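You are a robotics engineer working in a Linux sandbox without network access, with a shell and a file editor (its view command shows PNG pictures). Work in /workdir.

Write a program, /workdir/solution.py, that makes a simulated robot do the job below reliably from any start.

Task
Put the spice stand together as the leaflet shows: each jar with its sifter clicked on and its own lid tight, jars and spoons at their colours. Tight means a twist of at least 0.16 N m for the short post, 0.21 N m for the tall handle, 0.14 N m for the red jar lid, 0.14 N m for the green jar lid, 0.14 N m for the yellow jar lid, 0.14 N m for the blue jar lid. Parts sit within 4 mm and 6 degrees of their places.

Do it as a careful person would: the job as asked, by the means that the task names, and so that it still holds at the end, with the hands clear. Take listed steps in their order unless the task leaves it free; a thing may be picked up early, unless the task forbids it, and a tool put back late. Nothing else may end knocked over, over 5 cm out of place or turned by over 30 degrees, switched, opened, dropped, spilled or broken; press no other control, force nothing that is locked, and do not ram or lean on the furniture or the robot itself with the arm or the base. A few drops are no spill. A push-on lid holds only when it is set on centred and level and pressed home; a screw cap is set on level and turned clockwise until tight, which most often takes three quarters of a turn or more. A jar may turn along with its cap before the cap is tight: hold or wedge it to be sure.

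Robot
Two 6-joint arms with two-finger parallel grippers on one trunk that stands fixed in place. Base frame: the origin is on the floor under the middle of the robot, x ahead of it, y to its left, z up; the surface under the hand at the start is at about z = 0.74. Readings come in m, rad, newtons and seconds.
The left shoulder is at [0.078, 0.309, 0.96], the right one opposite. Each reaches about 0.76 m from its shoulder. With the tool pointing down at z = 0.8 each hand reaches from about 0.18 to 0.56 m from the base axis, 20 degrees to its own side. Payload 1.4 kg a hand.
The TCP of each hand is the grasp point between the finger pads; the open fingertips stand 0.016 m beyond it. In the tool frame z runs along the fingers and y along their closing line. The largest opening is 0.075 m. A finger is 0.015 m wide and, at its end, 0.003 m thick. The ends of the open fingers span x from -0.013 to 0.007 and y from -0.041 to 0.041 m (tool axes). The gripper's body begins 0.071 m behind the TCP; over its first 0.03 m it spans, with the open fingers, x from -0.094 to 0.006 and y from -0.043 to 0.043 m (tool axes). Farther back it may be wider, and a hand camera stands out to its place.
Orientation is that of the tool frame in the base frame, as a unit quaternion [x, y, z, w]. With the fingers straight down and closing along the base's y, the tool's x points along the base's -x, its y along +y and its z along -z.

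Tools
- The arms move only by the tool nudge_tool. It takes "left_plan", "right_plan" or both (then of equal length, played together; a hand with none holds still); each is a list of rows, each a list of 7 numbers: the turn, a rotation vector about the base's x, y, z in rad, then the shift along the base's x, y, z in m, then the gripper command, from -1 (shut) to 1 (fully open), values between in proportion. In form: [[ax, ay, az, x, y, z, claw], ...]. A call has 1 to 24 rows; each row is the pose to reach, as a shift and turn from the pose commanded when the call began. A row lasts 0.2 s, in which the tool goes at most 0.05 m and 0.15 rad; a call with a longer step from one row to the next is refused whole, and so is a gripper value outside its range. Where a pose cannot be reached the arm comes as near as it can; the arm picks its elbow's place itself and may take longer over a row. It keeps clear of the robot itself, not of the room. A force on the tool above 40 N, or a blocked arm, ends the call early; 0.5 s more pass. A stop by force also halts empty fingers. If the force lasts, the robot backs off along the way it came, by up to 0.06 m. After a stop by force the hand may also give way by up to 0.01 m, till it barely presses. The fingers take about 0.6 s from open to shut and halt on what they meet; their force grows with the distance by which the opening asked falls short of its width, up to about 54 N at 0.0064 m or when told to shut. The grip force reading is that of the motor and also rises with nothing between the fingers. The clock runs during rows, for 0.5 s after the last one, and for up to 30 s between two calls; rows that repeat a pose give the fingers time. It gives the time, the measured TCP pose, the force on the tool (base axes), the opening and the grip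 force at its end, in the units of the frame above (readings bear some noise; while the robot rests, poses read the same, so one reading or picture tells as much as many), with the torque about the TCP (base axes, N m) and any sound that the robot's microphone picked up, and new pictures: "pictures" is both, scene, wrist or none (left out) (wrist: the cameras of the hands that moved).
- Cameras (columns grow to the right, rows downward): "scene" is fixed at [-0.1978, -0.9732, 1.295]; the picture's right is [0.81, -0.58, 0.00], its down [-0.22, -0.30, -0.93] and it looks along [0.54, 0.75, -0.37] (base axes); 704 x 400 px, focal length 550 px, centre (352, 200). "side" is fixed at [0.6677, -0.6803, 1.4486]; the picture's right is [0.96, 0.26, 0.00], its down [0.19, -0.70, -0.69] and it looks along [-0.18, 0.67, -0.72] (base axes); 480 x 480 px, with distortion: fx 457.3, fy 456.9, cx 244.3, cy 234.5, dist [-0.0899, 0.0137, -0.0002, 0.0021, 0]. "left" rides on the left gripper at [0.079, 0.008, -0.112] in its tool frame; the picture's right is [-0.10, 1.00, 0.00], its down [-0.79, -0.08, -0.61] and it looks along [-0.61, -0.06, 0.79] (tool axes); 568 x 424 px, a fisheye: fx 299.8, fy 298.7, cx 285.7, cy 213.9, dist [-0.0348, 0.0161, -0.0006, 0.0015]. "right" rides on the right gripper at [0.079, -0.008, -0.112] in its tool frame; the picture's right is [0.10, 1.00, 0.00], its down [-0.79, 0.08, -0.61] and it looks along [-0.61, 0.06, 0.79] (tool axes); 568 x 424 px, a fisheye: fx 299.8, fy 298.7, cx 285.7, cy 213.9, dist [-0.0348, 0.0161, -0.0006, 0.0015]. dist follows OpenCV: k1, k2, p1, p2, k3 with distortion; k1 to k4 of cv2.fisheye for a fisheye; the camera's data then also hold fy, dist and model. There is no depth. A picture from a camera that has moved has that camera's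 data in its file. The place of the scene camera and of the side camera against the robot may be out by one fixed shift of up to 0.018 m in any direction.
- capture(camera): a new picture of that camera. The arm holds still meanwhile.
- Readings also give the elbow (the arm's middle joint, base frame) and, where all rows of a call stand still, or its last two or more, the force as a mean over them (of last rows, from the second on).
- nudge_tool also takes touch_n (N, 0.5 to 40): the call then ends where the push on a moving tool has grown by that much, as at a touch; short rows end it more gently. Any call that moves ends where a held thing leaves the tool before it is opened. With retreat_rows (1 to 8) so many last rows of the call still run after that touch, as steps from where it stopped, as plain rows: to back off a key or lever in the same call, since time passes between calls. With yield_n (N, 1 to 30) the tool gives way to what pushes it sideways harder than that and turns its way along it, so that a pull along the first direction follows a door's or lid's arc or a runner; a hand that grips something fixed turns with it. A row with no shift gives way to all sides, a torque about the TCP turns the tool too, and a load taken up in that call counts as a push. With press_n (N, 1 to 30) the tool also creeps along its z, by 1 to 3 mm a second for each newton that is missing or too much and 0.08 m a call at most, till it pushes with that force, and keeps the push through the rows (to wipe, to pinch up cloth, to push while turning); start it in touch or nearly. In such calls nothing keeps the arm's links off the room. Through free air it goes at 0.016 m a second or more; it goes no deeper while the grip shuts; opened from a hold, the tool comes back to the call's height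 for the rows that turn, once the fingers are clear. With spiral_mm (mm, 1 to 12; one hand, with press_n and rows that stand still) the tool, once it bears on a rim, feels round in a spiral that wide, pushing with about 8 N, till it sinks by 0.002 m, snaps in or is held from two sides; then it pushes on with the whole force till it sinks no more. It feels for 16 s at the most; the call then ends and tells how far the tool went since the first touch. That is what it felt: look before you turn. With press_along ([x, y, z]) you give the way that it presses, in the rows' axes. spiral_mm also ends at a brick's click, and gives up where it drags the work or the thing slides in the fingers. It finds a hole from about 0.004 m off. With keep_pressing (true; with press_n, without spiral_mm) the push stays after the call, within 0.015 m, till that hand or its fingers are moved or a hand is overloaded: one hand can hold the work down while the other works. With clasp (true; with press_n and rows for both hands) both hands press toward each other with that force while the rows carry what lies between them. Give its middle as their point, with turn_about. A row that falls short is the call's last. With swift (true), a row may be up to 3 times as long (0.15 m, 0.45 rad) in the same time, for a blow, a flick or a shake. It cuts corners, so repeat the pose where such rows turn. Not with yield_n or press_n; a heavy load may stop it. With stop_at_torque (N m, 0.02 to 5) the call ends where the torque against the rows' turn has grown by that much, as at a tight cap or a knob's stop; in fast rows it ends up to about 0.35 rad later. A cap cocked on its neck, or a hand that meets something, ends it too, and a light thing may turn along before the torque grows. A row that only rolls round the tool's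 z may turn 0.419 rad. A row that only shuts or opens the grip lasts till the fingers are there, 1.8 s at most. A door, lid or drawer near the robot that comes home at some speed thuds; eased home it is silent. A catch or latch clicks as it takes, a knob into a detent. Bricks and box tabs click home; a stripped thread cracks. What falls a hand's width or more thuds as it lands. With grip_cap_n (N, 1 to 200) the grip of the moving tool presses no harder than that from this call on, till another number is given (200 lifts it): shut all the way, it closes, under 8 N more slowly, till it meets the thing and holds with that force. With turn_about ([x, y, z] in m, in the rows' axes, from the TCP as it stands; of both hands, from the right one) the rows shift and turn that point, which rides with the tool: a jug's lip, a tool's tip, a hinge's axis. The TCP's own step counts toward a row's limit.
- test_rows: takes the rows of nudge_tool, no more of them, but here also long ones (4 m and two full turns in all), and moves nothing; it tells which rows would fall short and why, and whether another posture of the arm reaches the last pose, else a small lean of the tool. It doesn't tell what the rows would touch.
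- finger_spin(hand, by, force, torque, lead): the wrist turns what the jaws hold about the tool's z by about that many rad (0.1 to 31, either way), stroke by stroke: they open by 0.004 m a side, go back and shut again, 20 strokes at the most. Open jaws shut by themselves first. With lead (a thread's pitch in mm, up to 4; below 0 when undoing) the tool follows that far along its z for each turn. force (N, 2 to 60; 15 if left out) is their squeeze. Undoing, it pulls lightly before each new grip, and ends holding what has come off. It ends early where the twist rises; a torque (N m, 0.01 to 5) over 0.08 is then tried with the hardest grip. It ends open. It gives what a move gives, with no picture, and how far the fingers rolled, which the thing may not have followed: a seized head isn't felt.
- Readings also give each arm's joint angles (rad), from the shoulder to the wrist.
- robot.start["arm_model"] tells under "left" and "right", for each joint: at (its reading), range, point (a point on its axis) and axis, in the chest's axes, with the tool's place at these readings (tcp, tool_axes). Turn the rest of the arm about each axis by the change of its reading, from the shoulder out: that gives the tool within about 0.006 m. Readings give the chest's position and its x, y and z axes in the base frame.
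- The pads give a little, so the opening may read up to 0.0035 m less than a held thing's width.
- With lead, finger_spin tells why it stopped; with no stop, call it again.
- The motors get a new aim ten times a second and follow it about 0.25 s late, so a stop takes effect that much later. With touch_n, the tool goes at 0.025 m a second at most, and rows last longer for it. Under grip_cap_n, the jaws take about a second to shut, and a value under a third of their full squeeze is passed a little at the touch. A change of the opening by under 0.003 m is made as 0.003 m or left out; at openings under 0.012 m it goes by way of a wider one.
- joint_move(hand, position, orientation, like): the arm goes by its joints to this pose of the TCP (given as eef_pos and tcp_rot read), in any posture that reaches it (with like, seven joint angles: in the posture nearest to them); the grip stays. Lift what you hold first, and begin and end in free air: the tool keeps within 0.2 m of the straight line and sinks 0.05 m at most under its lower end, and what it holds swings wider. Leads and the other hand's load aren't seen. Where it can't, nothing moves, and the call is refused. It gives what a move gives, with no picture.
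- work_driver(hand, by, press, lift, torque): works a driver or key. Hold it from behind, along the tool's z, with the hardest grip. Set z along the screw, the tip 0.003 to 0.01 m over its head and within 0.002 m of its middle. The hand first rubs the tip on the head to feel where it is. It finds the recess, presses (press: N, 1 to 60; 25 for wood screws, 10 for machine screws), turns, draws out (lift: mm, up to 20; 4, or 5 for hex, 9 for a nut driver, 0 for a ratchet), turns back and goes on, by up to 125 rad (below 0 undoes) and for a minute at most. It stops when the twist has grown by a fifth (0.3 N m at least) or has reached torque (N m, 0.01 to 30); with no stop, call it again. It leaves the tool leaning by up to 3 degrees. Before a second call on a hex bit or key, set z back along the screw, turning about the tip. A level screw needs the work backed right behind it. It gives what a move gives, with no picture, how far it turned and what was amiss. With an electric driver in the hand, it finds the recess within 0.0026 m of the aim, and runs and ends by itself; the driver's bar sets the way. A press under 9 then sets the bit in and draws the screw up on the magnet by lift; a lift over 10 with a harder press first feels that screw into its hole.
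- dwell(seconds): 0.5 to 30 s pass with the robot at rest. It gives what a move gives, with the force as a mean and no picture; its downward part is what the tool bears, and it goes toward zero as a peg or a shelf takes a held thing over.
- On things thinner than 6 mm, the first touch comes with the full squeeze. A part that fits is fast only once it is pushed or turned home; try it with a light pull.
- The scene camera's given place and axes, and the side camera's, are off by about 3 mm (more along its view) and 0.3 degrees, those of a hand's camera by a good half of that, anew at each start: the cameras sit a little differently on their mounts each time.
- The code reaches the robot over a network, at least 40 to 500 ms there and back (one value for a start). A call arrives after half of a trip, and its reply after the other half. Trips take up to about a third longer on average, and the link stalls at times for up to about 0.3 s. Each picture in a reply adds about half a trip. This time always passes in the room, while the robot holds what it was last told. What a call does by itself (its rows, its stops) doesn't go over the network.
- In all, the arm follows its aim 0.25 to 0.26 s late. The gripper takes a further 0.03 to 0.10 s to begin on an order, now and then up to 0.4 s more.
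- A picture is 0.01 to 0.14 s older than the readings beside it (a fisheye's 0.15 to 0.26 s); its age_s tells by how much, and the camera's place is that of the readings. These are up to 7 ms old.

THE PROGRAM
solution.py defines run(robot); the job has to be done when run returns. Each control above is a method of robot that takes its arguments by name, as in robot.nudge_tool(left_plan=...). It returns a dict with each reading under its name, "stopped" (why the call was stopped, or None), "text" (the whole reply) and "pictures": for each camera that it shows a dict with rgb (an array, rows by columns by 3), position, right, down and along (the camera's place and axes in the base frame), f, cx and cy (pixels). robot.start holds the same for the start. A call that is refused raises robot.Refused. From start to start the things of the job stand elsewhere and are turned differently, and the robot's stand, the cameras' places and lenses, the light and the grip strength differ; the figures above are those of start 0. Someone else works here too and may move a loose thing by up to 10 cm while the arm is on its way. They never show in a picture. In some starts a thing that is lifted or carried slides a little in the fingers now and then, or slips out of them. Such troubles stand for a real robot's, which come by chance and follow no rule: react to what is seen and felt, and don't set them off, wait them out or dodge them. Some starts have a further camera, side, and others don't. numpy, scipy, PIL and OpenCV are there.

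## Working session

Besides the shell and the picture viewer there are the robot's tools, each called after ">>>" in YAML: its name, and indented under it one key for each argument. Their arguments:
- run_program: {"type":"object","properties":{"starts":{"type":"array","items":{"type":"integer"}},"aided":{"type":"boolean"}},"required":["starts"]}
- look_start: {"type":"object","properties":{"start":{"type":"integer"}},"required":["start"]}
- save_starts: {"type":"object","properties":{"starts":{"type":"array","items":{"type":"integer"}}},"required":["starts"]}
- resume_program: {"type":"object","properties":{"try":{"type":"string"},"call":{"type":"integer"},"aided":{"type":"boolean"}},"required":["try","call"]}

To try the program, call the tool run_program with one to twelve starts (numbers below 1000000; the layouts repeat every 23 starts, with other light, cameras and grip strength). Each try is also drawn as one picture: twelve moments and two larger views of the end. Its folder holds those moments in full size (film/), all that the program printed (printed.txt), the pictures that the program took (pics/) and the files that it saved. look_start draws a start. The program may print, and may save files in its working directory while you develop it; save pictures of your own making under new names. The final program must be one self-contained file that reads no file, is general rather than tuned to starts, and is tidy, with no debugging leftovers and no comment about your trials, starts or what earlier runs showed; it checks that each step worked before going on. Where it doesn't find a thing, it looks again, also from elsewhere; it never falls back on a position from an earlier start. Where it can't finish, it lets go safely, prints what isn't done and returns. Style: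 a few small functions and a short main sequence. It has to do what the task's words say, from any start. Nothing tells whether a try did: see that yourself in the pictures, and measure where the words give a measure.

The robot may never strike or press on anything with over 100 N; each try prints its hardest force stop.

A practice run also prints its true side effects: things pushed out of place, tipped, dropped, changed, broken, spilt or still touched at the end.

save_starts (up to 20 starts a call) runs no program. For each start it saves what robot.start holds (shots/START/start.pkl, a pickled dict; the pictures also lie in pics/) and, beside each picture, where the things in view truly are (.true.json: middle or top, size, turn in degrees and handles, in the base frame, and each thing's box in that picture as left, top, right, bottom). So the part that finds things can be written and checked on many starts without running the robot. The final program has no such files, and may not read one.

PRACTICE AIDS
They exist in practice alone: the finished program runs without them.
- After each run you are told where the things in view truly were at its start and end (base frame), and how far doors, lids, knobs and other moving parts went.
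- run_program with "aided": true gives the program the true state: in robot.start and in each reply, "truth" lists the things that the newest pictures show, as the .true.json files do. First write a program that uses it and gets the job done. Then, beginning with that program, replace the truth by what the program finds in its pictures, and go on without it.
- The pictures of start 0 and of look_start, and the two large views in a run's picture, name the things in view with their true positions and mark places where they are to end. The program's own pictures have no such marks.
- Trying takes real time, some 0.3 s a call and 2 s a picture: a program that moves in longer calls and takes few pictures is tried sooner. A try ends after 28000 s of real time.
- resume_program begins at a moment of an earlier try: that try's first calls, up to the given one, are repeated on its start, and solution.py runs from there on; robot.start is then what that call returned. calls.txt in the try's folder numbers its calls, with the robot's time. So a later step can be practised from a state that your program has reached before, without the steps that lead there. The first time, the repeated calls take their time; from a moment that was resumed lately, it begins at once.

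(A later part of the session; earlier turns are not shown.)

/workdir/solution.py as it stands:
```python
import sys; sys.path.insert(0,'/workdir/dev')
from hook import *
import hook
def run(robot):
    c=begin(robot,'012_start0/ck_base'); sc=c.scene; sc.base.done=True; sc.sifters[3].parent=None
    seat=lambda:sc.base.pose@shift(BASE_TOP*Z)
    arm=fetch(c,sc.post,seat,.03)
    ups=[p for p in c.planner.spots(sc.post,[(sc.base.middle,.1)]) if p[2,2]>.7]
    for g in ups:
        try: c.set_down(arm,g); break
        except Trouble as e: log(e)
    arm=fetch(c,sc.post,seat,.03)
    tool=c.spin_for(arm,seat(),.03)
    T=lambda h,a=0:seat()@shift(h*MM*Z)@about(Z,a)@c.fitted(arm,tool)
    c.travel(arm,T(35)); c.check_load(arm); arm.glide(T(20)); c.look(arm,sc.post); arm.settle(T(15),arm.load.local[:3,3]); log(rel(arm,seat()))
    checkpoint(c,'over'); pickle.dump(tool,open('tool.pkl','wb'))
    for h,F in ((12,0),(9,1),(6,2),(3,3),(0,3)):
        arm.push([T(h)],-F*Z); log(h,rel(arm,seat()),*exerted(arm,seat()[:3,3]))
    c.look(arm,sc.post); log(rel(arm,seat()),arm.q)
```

View /workdir/pics/sheet.jpg

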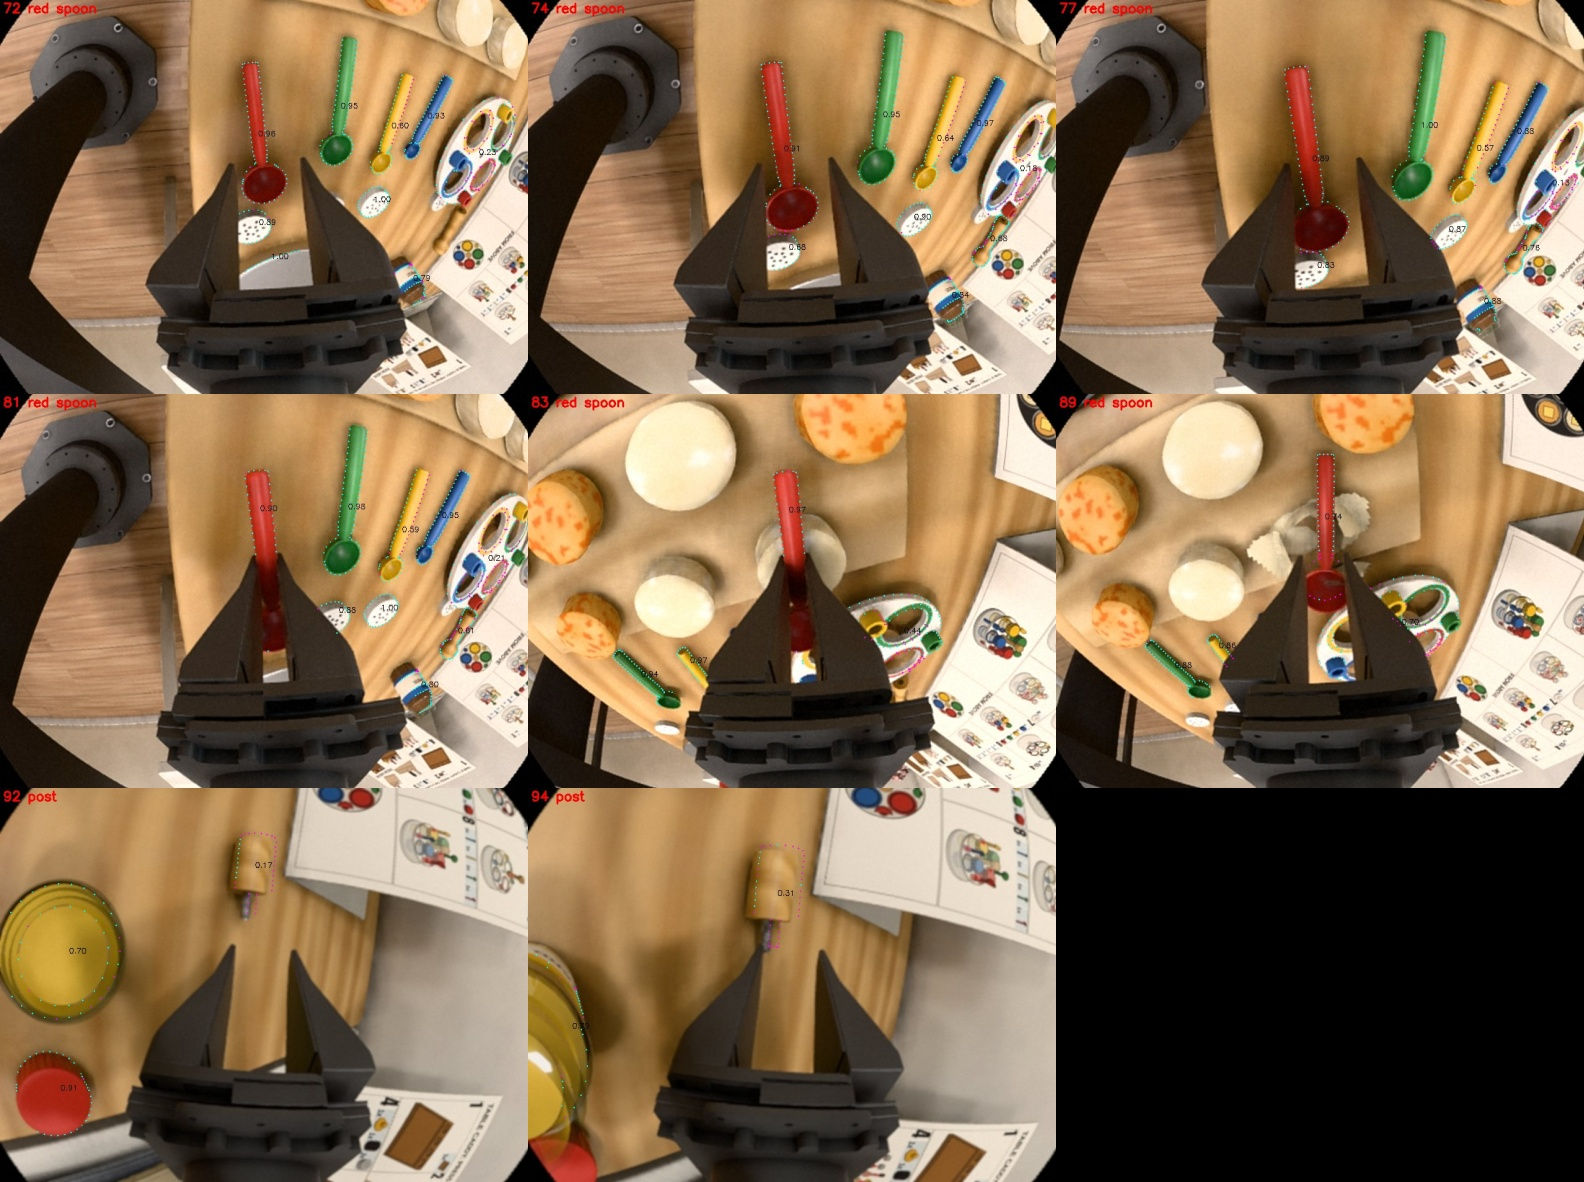

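```bash
cd /workdir && ls -la . src dev && wc -l src/*.py && cat build.py
```

```text
.:
total 48
drwxr-xr-x  8 agent agent 4096 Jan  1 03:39 .
drwxr-xr-x 22 root  root  4096 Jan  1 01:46 ..
-rw-r--r--  1 agent agent  319 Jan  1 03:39 build.py
drwxr-xr-x  3 agent agent 4096 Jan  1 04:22 dev
drwxr-xr-x  2 agent agent 4096 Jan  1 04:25 pics
drwxr-xr-x 28 agent agent 4096 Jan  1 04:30 runs
drwxr-xr-x 42 agent agent 4096 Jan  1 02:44 shots
-rw-r--r--  1 agent agent  977 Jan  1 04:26 solution.py
drwxr-xr-x  2 agent agent 4096 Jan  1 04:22 src
drwxr-xr-x  3 agent agent 4096 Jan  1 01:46 start0
-rw-r--r--  1 agent agent  429 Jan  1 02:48 tools_truth.py

dev:
total 373796
drwxr-xr-x 3 agent agent      4096 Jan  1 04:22 .
drwxr-xr-x 8 agent agent      4096 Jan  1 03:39 ..
-rw-r--r-- 1 agent agent 191238473 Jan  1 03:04 D0.pkl
-rw-r--r-- 1 agent agent 191324312 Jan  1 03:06 D1.pkl
drwxr-xr-x 2 agent agent      4096 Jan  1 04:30 __pycache__
-rw-r--r-- 1 agent agent      3420 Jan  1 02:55 core.py
-rw-r--r-- 1 agent agent       432 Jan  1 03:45 ed.py
-rw-r--r-- 1 agent agent      1705 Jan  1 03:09 exp.py
-rw-r--r-- 1 agent agent      4135 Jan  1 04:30 hook.py
-rw-r--r-- 1 agent agent      1053 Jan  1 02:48 kin.py
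-rw-r--r-- 1 agent agent      1084 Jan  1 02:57 logger.py
-rw-r--r-- 1 agent agent      1231 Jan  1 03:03 measure0.py
-rw-r--r-- 1 agent agent      3993 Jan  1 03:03 measure1.py
-rw-r--r-- 1 agent agent      2227 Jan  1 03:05 measure2.py
-rw-r--r-- 1 agent agent      2005 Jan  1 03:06 measure3.py
-rw-r--r-- 1 agent agent      1162 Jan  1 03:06 p1.pkl
-rw-r--r-- 1 agent agent       533 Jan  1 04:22 sheet.py
-rw-r--r-- 1 agent agent     65401 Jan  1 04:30 sol.py
-rw-r--r-- 1 agent agent      1159 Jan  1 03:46 t_cache.py
-rw-r--r-- 1 agent agent      2495 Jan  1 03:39 t_find.py
-rw-r--r-- 1 agent agent      1525 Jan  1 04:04 t_map.py
-rw-r--r-- 1 agent agent      2375 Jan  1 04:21 t_plan.py
-rw-r--r-- 1 agent agent      1122 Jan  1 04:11 t_servo.py
-rw-r--r-- 1 agent agent       973 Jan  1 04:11 t_servo2.py
-rw-r--r-- 1 agent agent       510 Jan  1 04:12 t_servo3.py
-rw-r--r-- 1 agent agent       699 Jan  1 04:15 t_servo4.py
-rw-r--r-- 1 agent agent      1666 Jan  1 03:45 t_shape.py
-rw-r--r-- 1 agent agent       728 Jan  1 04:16 t_shelf.py
-rw-r--r-- 1 agent agent       517 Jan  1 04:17 t_shelf2.py
-rw-r--r-- 1 agent agent      1118 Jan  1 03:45 t_wood.py
-rw-r--r-- 1 agent agent       483 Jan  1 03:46 t_wood2.py
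-rw-r--r-- 1 agent agent      4861 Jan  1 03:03 vis0.py

src:
total 92
drwxr-xr-x 2 agent agent  4096 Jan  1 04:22 .
drwxr-xr-x 8 agent agent  4096 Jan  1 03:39 ..
-rw-r--r-- 1 agent agent  4539 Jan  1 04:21 a_geometry.py
-rw-r--r-- 1 agent agent 10045 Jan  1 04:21 b_parts.py
-rw-r--r-- 1 agent agent  8583 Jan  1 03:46 c_vision.py
-rw-r--r-- 1 agent agent 13681 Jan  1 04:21 d_scene.py
-rw-r--r-- 1 agent agent  6373 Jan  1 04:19 e_arm.py
-rw-r--r-- 1 agent agent 13733 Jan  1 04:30 f_plan.py
-rw-r--r-- 1 agent agent  8447 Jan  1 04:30 g_hands.py
  137 src/a_geometry.py
  186 src/b_parts.py
  156 src/c_vision.py
  260 src/d_scene.py
  142 src/e_arm.py
  231 src/f_plan.py
  170 src/g_hands.py
 1282 total
import glob,sys
text=''.join(open(f).read() for f in sorted(glob.glob('/workdir/src/[a-z]_*.py')))
open('/workdir/dev/sol.py','w').write(text)
if len(sys.argv)>1:
    open('/workdir/solution.py','w').write(text+('' if sys.argv[1]=='final' else '\n\n'+open('/workdir/dev/hook.py').read()+'\n'+open(sys.argv[1]).read()))
```

```bash
cd /workdir && cat src/a_geometry.py src/b_parts.py
```

```text
"""Puts the spice stand together: post, plate, handle, jars, sifters, lids, spoons."""
from collections import namedtuple
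from functools import cache

import cv2
import numpy as np
from scipy.spatial import ConvexHull
from scipy.spatial.transform import Rotation

# ---------------------------------------------------------------- geometry

X, Y, Z = np.eye(3)
TABLE = 0.74
MM = 0.001


def norm(v):
    return np.linalg.norm(v, axis=-1)


def unit(v):
    return v / np.maximum(norm(v), 1e-12)[..., None]


def turn(v):
    v = np.asarray(v, float)
    return Rotation.from_rotvec(v.reshape(-1, 3)).as_matrix().reshape(v.shape[:-1] + (3, 3))


def rotvec(R):
    return Rotation.from_matrix(R[..., :3, :3]).as_rotvec()


def frame(R=np.eye(3), p=np.zeros(3)):
    T = np.zeros(np.broadcast_shapes(np.shape(R)[:-2], np.shape(p)[:-1]) + (4, 4))
    T[..., :3, :3], T[..., :3, 3], T[..., 3, 3] = R, p, 1
    return T


def about(axis, angle):
    return frame(turn(np.multiply.outer(angle, axis)))


def shift(p):
    return frame(p=p)


def twist(v):
    return frame(turn(v[:3]), v[3:6])


def inv(T):
    return np.linalg.inv(T)


def apply(T, points):
    return points @ np.swapaxes(T[..., :3, :3], -1, -2) + (T[:3, 3] if T.ndim == 2 else T[..., None, :3, 3])


def polar(radius, angle):
    return np.stack([radius * np.cos(angle), radius * np.sin(angle), 0 * radius * angle], -1)


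def circle(n):
    return np.arange(n) * 2 * np.pi / n


def adjoint(T):
    """Maps a small turn and shift in the frame T to the same motion in the base frame."""
    R = T[:3, :3]
    return np.block([[R, np.zeros((3, 3))], [np.cross(T[:3, 3], R.T).T, R]])


def tool_pose(p, yaw=0.0, pitch=0.0, roll=0.0):
    """The tool at p, leaning by pitch from straight down toward the heading yaw."""
    return shift(p) @ about(Z, yaw) @ about(Y, np.pi - pitch) @ about(Z, roll)


# ---------------------------------------------------------------- kinematics

LIMITS = np.array([[-2.58, 3.01], [-1.53, 2.05], [0.035, 3.05], [-1.535, 1.535], [0.035, 3.10], [-2.06, 2.06]])


def shoulder(side):
    return np.array([0.06, 0.3 * side, 0.96])


def links(side, q):
    """The frames of the six joints and of the tool, for one or many sets of joint angles."""
    steps = [shift(shoulder(side)) @ about(Z, -side * q[..., 0]),
             shift(0.02 * X) @ about(Y, q[..., 1]),
             shift(0.264 * Z) @ about(Y, q[..., 2] - np.pi / 2),
             shift([0.245, 0, 0.06]) @ about(Y, q[..., 3] - np.pi / 2),
             shift(-0.074 * Z) @ about(X, side * (q[..., 4] - np.pi / 2)),
             about(Z, side * q[..., 5]),
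             about(Y, np.pi) @ shift([0.044, 0, 0.1663])]
    for k in range(1, 7):
        steps[k] = steps[k - 1] @ steps[k]
    return steps


def fk(side, q):
    return links(side, q)[-1]


def screws(side, q):
    """The motion (turn, then shift of the base origin) that each joint gives the tool."""
    chain = links(side, q)
    axes = np.array([T[:3, :3] @ axis for T, axis in zip(chain, (-side * Z, Y, Y, Y, side * X, side * Z))])
    return np.hstack([axes, np.cross([T[:3, 3] for T in chain[:6]], axes)]).T


def jacobian(side, q, point):
    S = screws(side, q)
    return S[3:] + np.cross(S[:3].T, point).T


def ik(side, T):
    """Joint angles for one or many tool poses, and how far (rad) they keep from any limit."""
    x, z = T[..., :3, 0], T[..., :3, 2]
    hub = T[..., :3, 3] - 0.044 * x - 0.1663 * z - shoulder(side)
    heading = np.arctan2(hub[..., 1], hub[..., 0])
    out, across = polar(1, heading), polar(1, heading + np.pi / 2)
    pitch = np.arctan2((z * out).sum(-1), -z[..., 2])
    swing = np.arcsin(np.clip((z * across).sum(-1), -1, 1))
    unrolled = -np.cos(pitch)[..., None] * out - np.sin(pitch)[..., None] * Z
    roll = np.arctan2((np.cross(unrolled, x) * z).sum(-1), (unrolled * x).sum(-1))
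    r = norm(hub[..., :2]) - 0.02 - 0.074 * np.sin(pitch)
    h = hub[..., 2] + 0.074 * np.cos(pitch)
    upper, fore, crook = 0.264, np.hypot(0.245, 0.06), np.arctan2(0.06, 0.245)
    stretch = (r * r + h * h - upper ** 2 - fore ** 2) / (2 * upper * fore)
    bend = np.arccos(np.clip(stretch, -1, 1))
    lift = np.arctan2(r, h) - np.arctan2(fore * np.sin(bend), upper + fore * np.cos(bend))
    q = np.stack([-side * heading, lift, bend + crook, np.pi - pitch - lift - bend - crook,
                  np.pi / 2 + side * swing, -side * roll], -1)
    spare = np.minimum(q - LIMITS[:, 0], LIMITS[:, 1] - q).min(-1)
    return q, np.minimum(spare, np.where(stretch < 1, 0.4 * bend, 1 - stretch))


# ---------------------------------------------------------------- the parts

COLOURS = ("green", "yellow", "blue", "red")
SHADES = COLOURS + ("white", "wood", "any")
BASE_TOP, POST_TOP, PLATE_TOP, SOCKET_TOP, JAR_TOP = 15 * MM, 42 * MM, 8 * MM, 22 * MM, 91 * MM
HOLE_RADIUS = 24.5 * MM
HOLES = dict(zip(COLOURS, polar(50 * MM, circle(4) + np.pi / 4)))
SOCKETS = dict(zip(COLOURS, polar(67 * MM, circle(4))))
SPOONS = {"green": (105, 14.5), "yellow": (100, 12), "blue": (96, 9.5), "red": (112, 18)}


def profiles(kind, colour):
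    """A part as turned solids: where each stands, and its corners as (radius, height, shade of the next face)."""
    here = np.eye(4)
    if kind == "base":
        return [(here, [(0, 0, None), (81.8, 0, None), (81.8, 15, "white"), (0, 15, None)]),
                (here, [(2.8, 15, "any"), (2.8, 27.6, "any"), (0, 27.6, None)])]
    if kind == "post":
        return [(here, [(0, 0, "wood"), (13.5, 0, "wood"), (13.5, 42, "wood"), (0, 42, None)]),
                (here, [(3, 42, "white"), (3, 60, "white"), (0, 60, None)])]
    if kind == "handle":
        corners = [(0, 0), (11, 0), (11, 14), (7.5, 27), (7.3, 65), (15, 77), (15, 91), (11, 97), (0, 97)]
        return [(here, [(r, z, "wood") for r, z in corners])]
    if kind == "plate":
        solids = [(here, [(0, 0, None), (81.7, 0, "white"), (81.7, 8, "white"), (0, 8, None)])]
        for c in COLOURS:
            solids += [(shift(HOLES[c]), [(31, 8, None), (30, 8, c), (25.3, 8, None), (24.5, 8, None)]),
                       (shift(SOCKETS[c]), [(11, 8, None), (9.7, 8, c), (9.7, 22, c), (0, 22, None)])]
        return solids
    if kind == "jar":
        spice = "any" if colour == "blue" else colour
        return [(here, [(23, 0, "glass"), (23, 70, "glass"), (18, 78, "glass"), (18, 91, None)]),
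                (here, [(23, 19, colour), (23, 25.2, "any"), (23, 49.9, colour), (23, 60.1, None), (23, 61, None)]),
                (here, [(21.3, 61, spice), (21.3, 68.7, spice), (13.7, 76, spice), (13.7, 80.8, spice), (0, 80.8, None)])]
    if kind == "spoon":
        length, r = SPOONS[colour]
        bowl = [(r * np.sin(a), -r * np.cos(a), colour) for a in np.linspace(0, np.pi / 2, 4)] + [(0, 0, None)]
        return [(here, [(0, 0, colour), (5.25, 0, colour), (5.25, 68, colour), (4, 77, None)]),
                (shift([4.5 * MM, 0, (length - r) * MM]) @ about(Y, np.pi / 2), bowl)]
    r, h, shade = {"sifter": (18.5, 8.7, "white"), "lid": (22.9, 20.6, colour), "coaster": (40, 12, "wood")}[kind]
    return [(here, [(0, 0, shade), (r, 0, shade), (r, h, shade), (0, h, None)])]


class Shape:
    """The edges that a part can show, and the cylinders that it fills."""

    def __init__(self, kind, colour):
        rims, flanks, rods = [], [], []
        for T, corners in profiles(kind, colour):
            rz = np.array([c[:2] for c in corners], float) * MM
            run = unit(np.diff(rz, axis=0))
            normal = run[:, ::-1] * [1, -1]
            for k, (_, _, shade) in enumerate(corners[:-1]):
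                (r0, z0), (r1, z1) = rz[k], rz[k + 1]
                if z1 > z0:
                    rods.append([*apply(T, z0 * Z), *T[:3, 2], z1 - z0, max(r0, r1), min(r0, r1) * (shade != "glass")])
                if shade not in SHADES:
                    continue
                count = int(np.ceil((z1 - z0) / (4 * MM)))
                for r, z in rz[k] + np.outer(np.arange(count) + 0.5, rz[k + 1] - rz[k]) / max(count, 1):
                    flanks += [[*apply(T, z * Z), *T[:3, 2], r, *normal[k], s, SHADES.index(shade)] for s in (1, -1)]
                for end, other in ((k, k - 1), (k + 1, k + 1)):
                    if rz[end, 0] == 0 or not 0 <= other < len(run):
                        continue
                    inward = run[k] * (k - other)
                    painted = shade not in ("any", corners[other][2])
                    if painted or inward @ normal[other] < 0:
                        out = polar(1, circle(max(12, int(rz[end, 0] / (0.7 * MM))))) @ T[:3, :3].T
                        P, own, next_to, into = (out * a + T[:3, 2] * b for a, b in
                                                 (rz[end], normal[k], normal[other], inward))
                        rims.append(np.c_[P + T[:3, 3], np.cross(out, T[:3, 2]), into,
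                                          np.full(len(out), SHADES.index(shade)), own, next_to,
                                          np.full(len(out), painted)])
        self.rims, self.flanks, self.rods = np.vstack(rims), np.array(flanks), np.array(rods)
        self.skin = np.vstack([apply(T, polar(r * MM, circle(max(6, int(r / 3)))) + z * MM * Z)
                               for T, corners in profiles(kind, colour) for r, z, _ in corners if r])

    def outline(self, eye):
        """Rows of point, tangent, inward direction and shade for the edges that face this eye."""
        sight = unit(eye - self.rims[:, :3])
        own, other = (sight * self.rims[:, 10:13]).sum(1), (sight * self.rims[:, 13:16]).sum(1)
        rims = self.rims[(own > 0.12) & ((other < 0) | (self.rims[:, 16] > 0)), :10]
        centre, axis = self.flanks[:, :3], self.flanks[:, 3:6]
        r, nr, nz, sign, shade = self.flanks[:, 6:].T[..., None]
        height = ((eye - centre) * axis).sum(1)[:, None]
        toward = eye - centre - height * axis
        cos = (r - nz / nr * height) / np.maximum(norm(toward), 1e-6)[:, None]
        out = unit(toward) * cos + np.cross(axis, unit(toward)) * sign * np.sqrt(np.maximum(1 - cos ** 2, 0))
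        flanks = np.c_[centre + r * out, nr * axis - nz * out, -nr * out - nz * axis, shade]
        return np.vstack([rims, flanks[np.abs(cos[:, 0]) < 0.9]])


class Part:
    """One thing of the job. Its frame has z along its axis and the origin at its foot."""

    def __init__(self, kind, colour=None):
        self.kind, self.colour = kind, colour
        self.name = f"{colour} {kind}" if colour else kind
        self.shape = Shape(kind, colour)
        rods = self.shape.rods
        ends = np.vstack([rods[:, :3], rods[:, :3] + rods[:, 3:6] * rods[:, 6:7]])
        self.height = SPOONS[colour][0] * MM if kind == "spoon" else ends[:, 2].max()
        self.radius = rods[:, 7].max()
        self.reach = norm(self.shape.skin - self.height / 2 * Z).max()
        self.round = kind not in ("plate", "spoon")
        self.parent, self.local, self.slot = None, np.eye(4), None
        self.done, self.misses = False, 0

    @property
    def pose(self):
        return self.parent.pose @ self.local

    @property
    def middle(self):
        return apply(self.pose, self.height / 2 * Z)

    @property
    def lying(self):
        return self.pose[2, 2] < 0.7

    def rest(self, lying=None):
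        """Its pose when it rests on a surface with its middle over the origin."""
        if not (self.kind in ("post", "handle", "spoon") if lying is None else lying):
            return np.eye(4)
        if self.kind == "spoon":
            length, r = SPOONS[self.colour]
            foot, slope = 5 * MM, (r - 9.5) / (length - r)
        else:
            foot, slope = {"post": (13.5 * MM, 0), "handle": (11 * MM, 0.052)}[self.kind]
        return shift([self.height / 2, 0, foot]) @ about(Y, slope - np.pi / 2)

    def rods(self, pose=None):
        pose = self.pose if pose is None else pose
        rods = self.shape.rods
        return np.c_[apply(pose, rods[:, :3]), rods[:, 3:6] @ pose[:3, :3].T, rods[:, 6:]]

    def distance(self, points):
        """How far the points keep from this part."""
        local = apply(inv(self.pose), points)
        nearest = np.full(points.shape[:-1], np.inf)
        for k, rod in enumerate(self.shape.rods):
            along = (local - rod[:3]) @ rod[3:6]
            side = np.sqrt(np.maximum(((local - rod[:3]) ** 2).sum(-1) - along ** 2, 0)) - rod[7]
            if self.kind == "plate" and k == 0:
                side = np.maximum(side, HOLE_RADIUS - norm(np.abs(local[..., :2]) - HOLES["green"][:2]))
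            end = np.abs(along - rod[6] / 2) - rod[6] / 2
            outside = np.hypot(np.maximum(side, 0), np.maximum(end, 0))
            nearest = np.minimum(nearest, outside + np.minimum(np.maximum(side, end), 0))
        return nearest


# ---------------------------------------------------------------- the hand

def finger_balls():
    """One finger as balls (x, y, z, radius), its pad lying in the plane y = 0."""
    levels, width, thick = (-62, -52, -45, -35, -20, 0, 16), (102, 102, 78, 57, 39, 20, 6), (26, 26, 20, 16, 10, 6, 3)
    balls = []
    for z in (14.5, 11, 6.5, 1, -6, -14, -23, -33, -44, -58):
        r, far = np.interp(z, levels, thick) / 2, np.interp(z, levels, width)
        balls += [(x, r, z, r) for x in np.linspace(6 - r, r - far, 3 if z > 5 else 4 if z > -10 else 5)]
    return np.array(balls) * MM


FINGER = finger_balls()
BODY = np.array([(x, y, -78, 15) for x in (-6, -31, -57, -82) for y in (-31, 0, 31)]
                + [(-44, 0, z, 35) for z in (-108, -140)]) * MM


def hand_balls(side, gap):
    """Fingers, body and, last, the camera on its stick, as balls in the tool frame, for one or many openings."""
    camera = [(x, 8 * side, -122, 7) for x in (0, 14, 28, 42, 56, 70)] + [(87, 9 * side, -122, 19)]
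    balls = np.vstack([FINGER, FINGER * [1, -1, 1, 1], BODY, np.array(camera) * MM])
    travel = np.repeat([0.5, -0.5, 0], [len(FINGER), len(FINGER), len(BODY) + len(camera)])
    return balls + np.multiply.outer(gap, np.outer(travel, [0, 1, 0, 0]))


def arm_balls(side, q, gap):
    """Centres and radii of hand, wrist and forearm, with a margin that grows away from the TCP."""
    chain, hand = links(side, q), hand_balls(side, gap)
    elbow, wrist, knuckle = (chain[k][..., :3, 3] for k in (2, 3, 4))
    limb = np.stack([knuckle, wrist, 0.75 * wrist + 0.25 * elbow, (wrist + elbow) / 2], -2)
    shut = hand_balls(side, 0)
    radii = np.r_[shut[:, 3] + 0.03 * np.maximum(norm(shut[:, :3]) - 0.02, 0), np.full(4, 0.04)]
    return np.concatenate([apply(chain[6], hand[..., :3]), limb], -2), radii
```

```bash
cd /workdir && cat src/c_vision.py
```

```text
# ---------------------------------------------------------------- pictures

def soft(x):
    return np.clip(0.5 + x, 0, 1)


def shade_maps(rgb):
    """How well each pixel fits each of the SHADES, from 0 to 255."""
    r, g, b = cv2.split(np.log(cv2.GaussianBlur(rgb.astype(np.float32), (0, 0), 0.8) + 8))
    warm, deep, lit = r - g, g - b, soft((np.maximum(np.maximum(r, g), b) - 3.7) / 0.4)
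    maps = [soft((0.11 - warm) / 0.1) * soft((deep - 0.3) / 0.15),
            soft((deep - 2.5 * warm - 0.25) / 0.3) * soft((warm - 0.06) / 0.1),
            soft((-0.15 - deep) / 0.25),
            soft((warm - 0.62) / 0.2),
            soft((0.17 - np.abs(warm)) / 0.1) * soft((0.28 - np.abs(deep)) / 0.15),
            soft((0.2 - np.abs(warm - 0.34)) / 0.08) * soft((deep - 0.33) / 0.15) * soft((0.6 - deep + 2.5 * warm) / 0.3),
            np.ones_like(lit)]
    return (np.dstack(maps) * lit[..., None] * 255).astype(np.uint8)


def lab(rgb):
    return cv2.cvtColor(rgb.astype(np.float32) / 255, cv2.COLOR_RGB2Lab) * np.float32([0.7, 1, 1])


def edge_maps(rgb):
    """Edge direction as a vector of the doubled angle, no longer than 127: one coarse map and one fine."""
    picture = cv2.GaussianBlur(lab(rgb), (0, 0), 0.8)
    gx, gy = (cv2.Sobel(picture, cv2.CV_32F, dx, 1 - dx, scale=1 / 8) for dx in (1, 0))
    edges = np.dstack([(gx * gx - gy * gy).sum(2), 2 * (gx * gy).sum(2)])
    edges *= 127 / (norm(edges)[..., None] + 3.0)
    return [cv2.GaussianBlur(edges, (0, 0), blur).astype(np.int8) for blur in (2.5, 0.7)]


def hidden(points, eye, rods):
    """Which points have one of the cylinders between them and the eye."""
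    reach = norm(eye - points)[:, None]
    sight = (eye - points) / reach
    offset = points[:, None] - rods[:, :3]
    along, climb = (offset * rods[:, 3:6]).sum(-1), sight @ rods[:, 3:6].T + 1e-9
    enter, leave = np.sort([(0.4 * MM - along) / climb, (rods[:, 6] - 0.4 * MM - along) / climb], axis=0)
    enter, leave = np.maximum(enter, 0), np.minimum(leave, reach)
    slope = (offset * sight[:, None]).sum(-1) - along * climb
    t = np.clip(-slope / (1 - climb ** 2 + 1e-9), enter, leave)
    miss = (offset ** 2).sum(-1) - along ** 2 + 2 * t * slope + t * t * (1 - climb ** 2)
    return ((leave > enter) & (miss < np.maximum(rods[:, 8] - 0.5 * MM, 0) ** 2)).any(1)


class View:
    """A picture of a hand's camera, with the arm as it stood."""

    def __init__(self, arm, picture):
        self.arm, self.q, self.lean, self.gap = arm, arm.q, arm.lean, arm.gap
        axes = Rotation.from_matrix(np.transpose([picture[k] for k in ("right", "down", "along")])).as_matrix()
        self.mount = inv(fk(arm.side, self.q)) @ frame(axes, picture["position"])
        self.focal = np.array([picture["f"], picture["fy"]])
        self.centre = np.array([picture["cx"], picture["cy"]]) - 0.5
        self.lens = [*picture["dist"][::-1], 1]
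        self.rgb = picture["rgb"]
        self.size = np.array(self.rgb.shape[1::-1])
        self.shades, self.edges = shade_maps(self.rgb), edge_maps(self.rgb)
        self.place()

    def place(self):
        """Puts the camera where the arm's present calibration has it."""
        self.tool = fk(self.arm.side, self.q + self.arm.slack(self.q, self.lean) @ self.arm.error[:24])
        self.pose = self.tool @ self.mount @ twist(self.arm.error[24:])

    def pixels(self, points):
        seen = (points - self.pose[:3, 3]) @ self.pose[:3, :3]
        r = norm(seen[..., :2]) + 1e-12
        angle = np.minimum(np.arctan2(r, seen[..., 2]), 1.5)
        return seen[..., :2] * (angle * np.polyval(self.lens, angle ** 2) / r)[..., None] * self.focal + self.centre

    def rays(self, pixels):
        flat, angles = (pixels - self.centre) / self.focal, np.linspace(0, 1.5, 300)
        angle = np.interp(norm(flat), angles * np.polyval(self.lens, angles ** 2), angles)
        return np.c_[unit(flat) * np.sin(angle)[:, None], np.cos(angle)]

    def shows(self, points, rods=()):
        """Which points lie in the picture with neither the hand nor one of the cylinders in front."""
        pixels, eye = self.pixels(points), self.pose[:3, 3]
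        ok = ((pixels > 6) & (pixels < self.size - 7)).all(-1) & (norm((pixels - self.centre) / self.focal) < 0.97)
        balls = hand_balls(self.arm.side, self.gap)[:-7]
        centres, sight = apply(self.tool, balls[:, :3]) - eye, points[ok] - eye
        along = np.minimum(unit(sight) @ centres.T, norm(sight)[:, None])
        miss = (centres ** 2).sum(1) - 2 * along * (unit(sight) @ centres.T) + along ** 2
        ok[ok] = ~(miss < (balls[:, 3] * 1.15 + 1.5 * MM) ** 2).any(1)
        if len(rods) and ok.any():
            ok[ok] = ~hidden(points[ok], eye, rods)
        return ok


class Outline:
    """The edge points of a part, at a supposed pose, as one view would show them."""

    def __init__(self, view, part, pose, others, most=110):
        rows = part.shape.outline(apply(inv(pose), view.pose[:3, 3]))
        shown = view.shows(apply(pose, rows[:, :3]), np.vstack([part.rods(pose), others]))
        self.view, self.share = view, shown.mean()
        rows = rows[shown]
        rows = rows[np.linspace(0, len(rows) - 1, min(most, len(rows))).astype(int)]
        self.rows, points = rows, apply(pose, rows[:, :3])
        self.pixels, self.shade = view.pixels(points), rows[:, 9].astype(int)
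        moves = np.stack([view.pixels(points + 1e-5 * axis) - self.pixels for axis in pose[:3, :3].T], -1) * 1e5
        tangent, inward = (np.einsum("mij,mj->mi", moves, rows[:, k:k + 3]) for k in (3, 6))
        normal = unit(tangent[:, ::-1] * [1, -1])
        self.normal = normal * -np.sign((normal * inward).sum(1))[:, None]
        self.slope = np.concatenate([np.cross(rows[:, None, :3], moves), moves], -1)

    def __len__(self):
        return len(self.pixels)

    def match(self, steps, level):
        """For each small motion of the part and each point, the evidence of an edge with the right shade inside."""
        def index(pixels):
            at = np.clip(pixels + 0.5, 0, self.view.size - 1).astype(int)
            return at[..., 1], at[..., 0]
        pixels = self.pixels + (steps @ self.slope.reshape(-1, 6).T).reshape(len(steps), -1, 2)
        nx, ny = self.normal.T
        edge = self.view.edges[level][index(pixels)]
        inside = self.view.shades[(*index(pixels - (3, 2.2)[level] * self.normal), self.shade)]
        along = edge[..., 0] * (nx * nx - ny * ny) + edge[..., 1] * (2 * nx * ny)
        return (along + 15) * inside / (142 * 255)

    def edges(self, reach=3.0):
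        """How far out each edge truly lies (pixels), and which of them were found."""
        steps = np.arange(-reach - 1, reach + 1.1, 0.5)
        grid = (self.pixels[:, None] + self.normal[:, None] * steps[:, None]).astype(np.float32)
        cut = lab(np.clip(cv2.remap(self.view.rgb.astype(np.float32), grid, None, cv2.INTER_CUBIC), 0, 255))
        cut = cv2.GaussianBlur(cut, (7, 1), 1.2)
        rise = norm(cut[:, 2:] - cut[:, :-2])
        before, peak, after = rise[:, :-2], rise[:, 1:-1], rise[:, 2:]
        at = np.clip(grid[:, 2:-2] - 2.2 * self.normal[:, None] + 0.5, 0, self.view.size - 1).astype(int)
        good = (peak >= before) & (peak >= after) & (peak > 1.0)
        good &= self.view.shades[at[..., 1], at[..., 0], self.shade[:, None]] > 100
        best = (good * np.sqrt(peak) * np.exp(-(steps[2:-2] / reach) ** 2)).argmax(1)
        a, b, c, found = (x[np.arange(len(best)), best] for x in (before, peak, after, good))
        return steps[2:-2][best] + 0.25 * (a - c) / np.minimum(a - 2 * b + c, -1e-6), found


def best_step(outlines, spread, tries=500):
    """The small motion, among those that the covariance allows, that best lays the outlines on the edges."""
    values, vectors = np.linalg.eigh(spread)
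    root = vectors * np.sqrt(np.maximum(values, 0))
    total = sum(map(len, outlines))
    swing = np.sqrt(sum(((o.slope @ root) ** 2).sum((0, 1)) for o in outlines) / total) + 1e-6
    random, best = np.random.default_rng(0), np.zeros((1, 6))
    for level, pixels, count, keep in ((0, 99, tries, 8), (0, 3, 150, 6), (1, 1.5, 150, 4), (1, 0.6, 100, 1)):
        if level or swing.max() > 2.5:
            noise = random.normal(size=(count, 6)) * np.minimum(pixels / swing, 1.3 if pixels == 99 else 0.7)
            best = np.vstack([best, best[np.arange(count) % len(best)] + noise])
            score = sum(o.match(best @ root.T, level).sum(1) for o in outlines)
            best = best[np.argsort(0.006 * total * (best ** 2).sum(1) - score)[:keep]]
    return root @ best[0]
```

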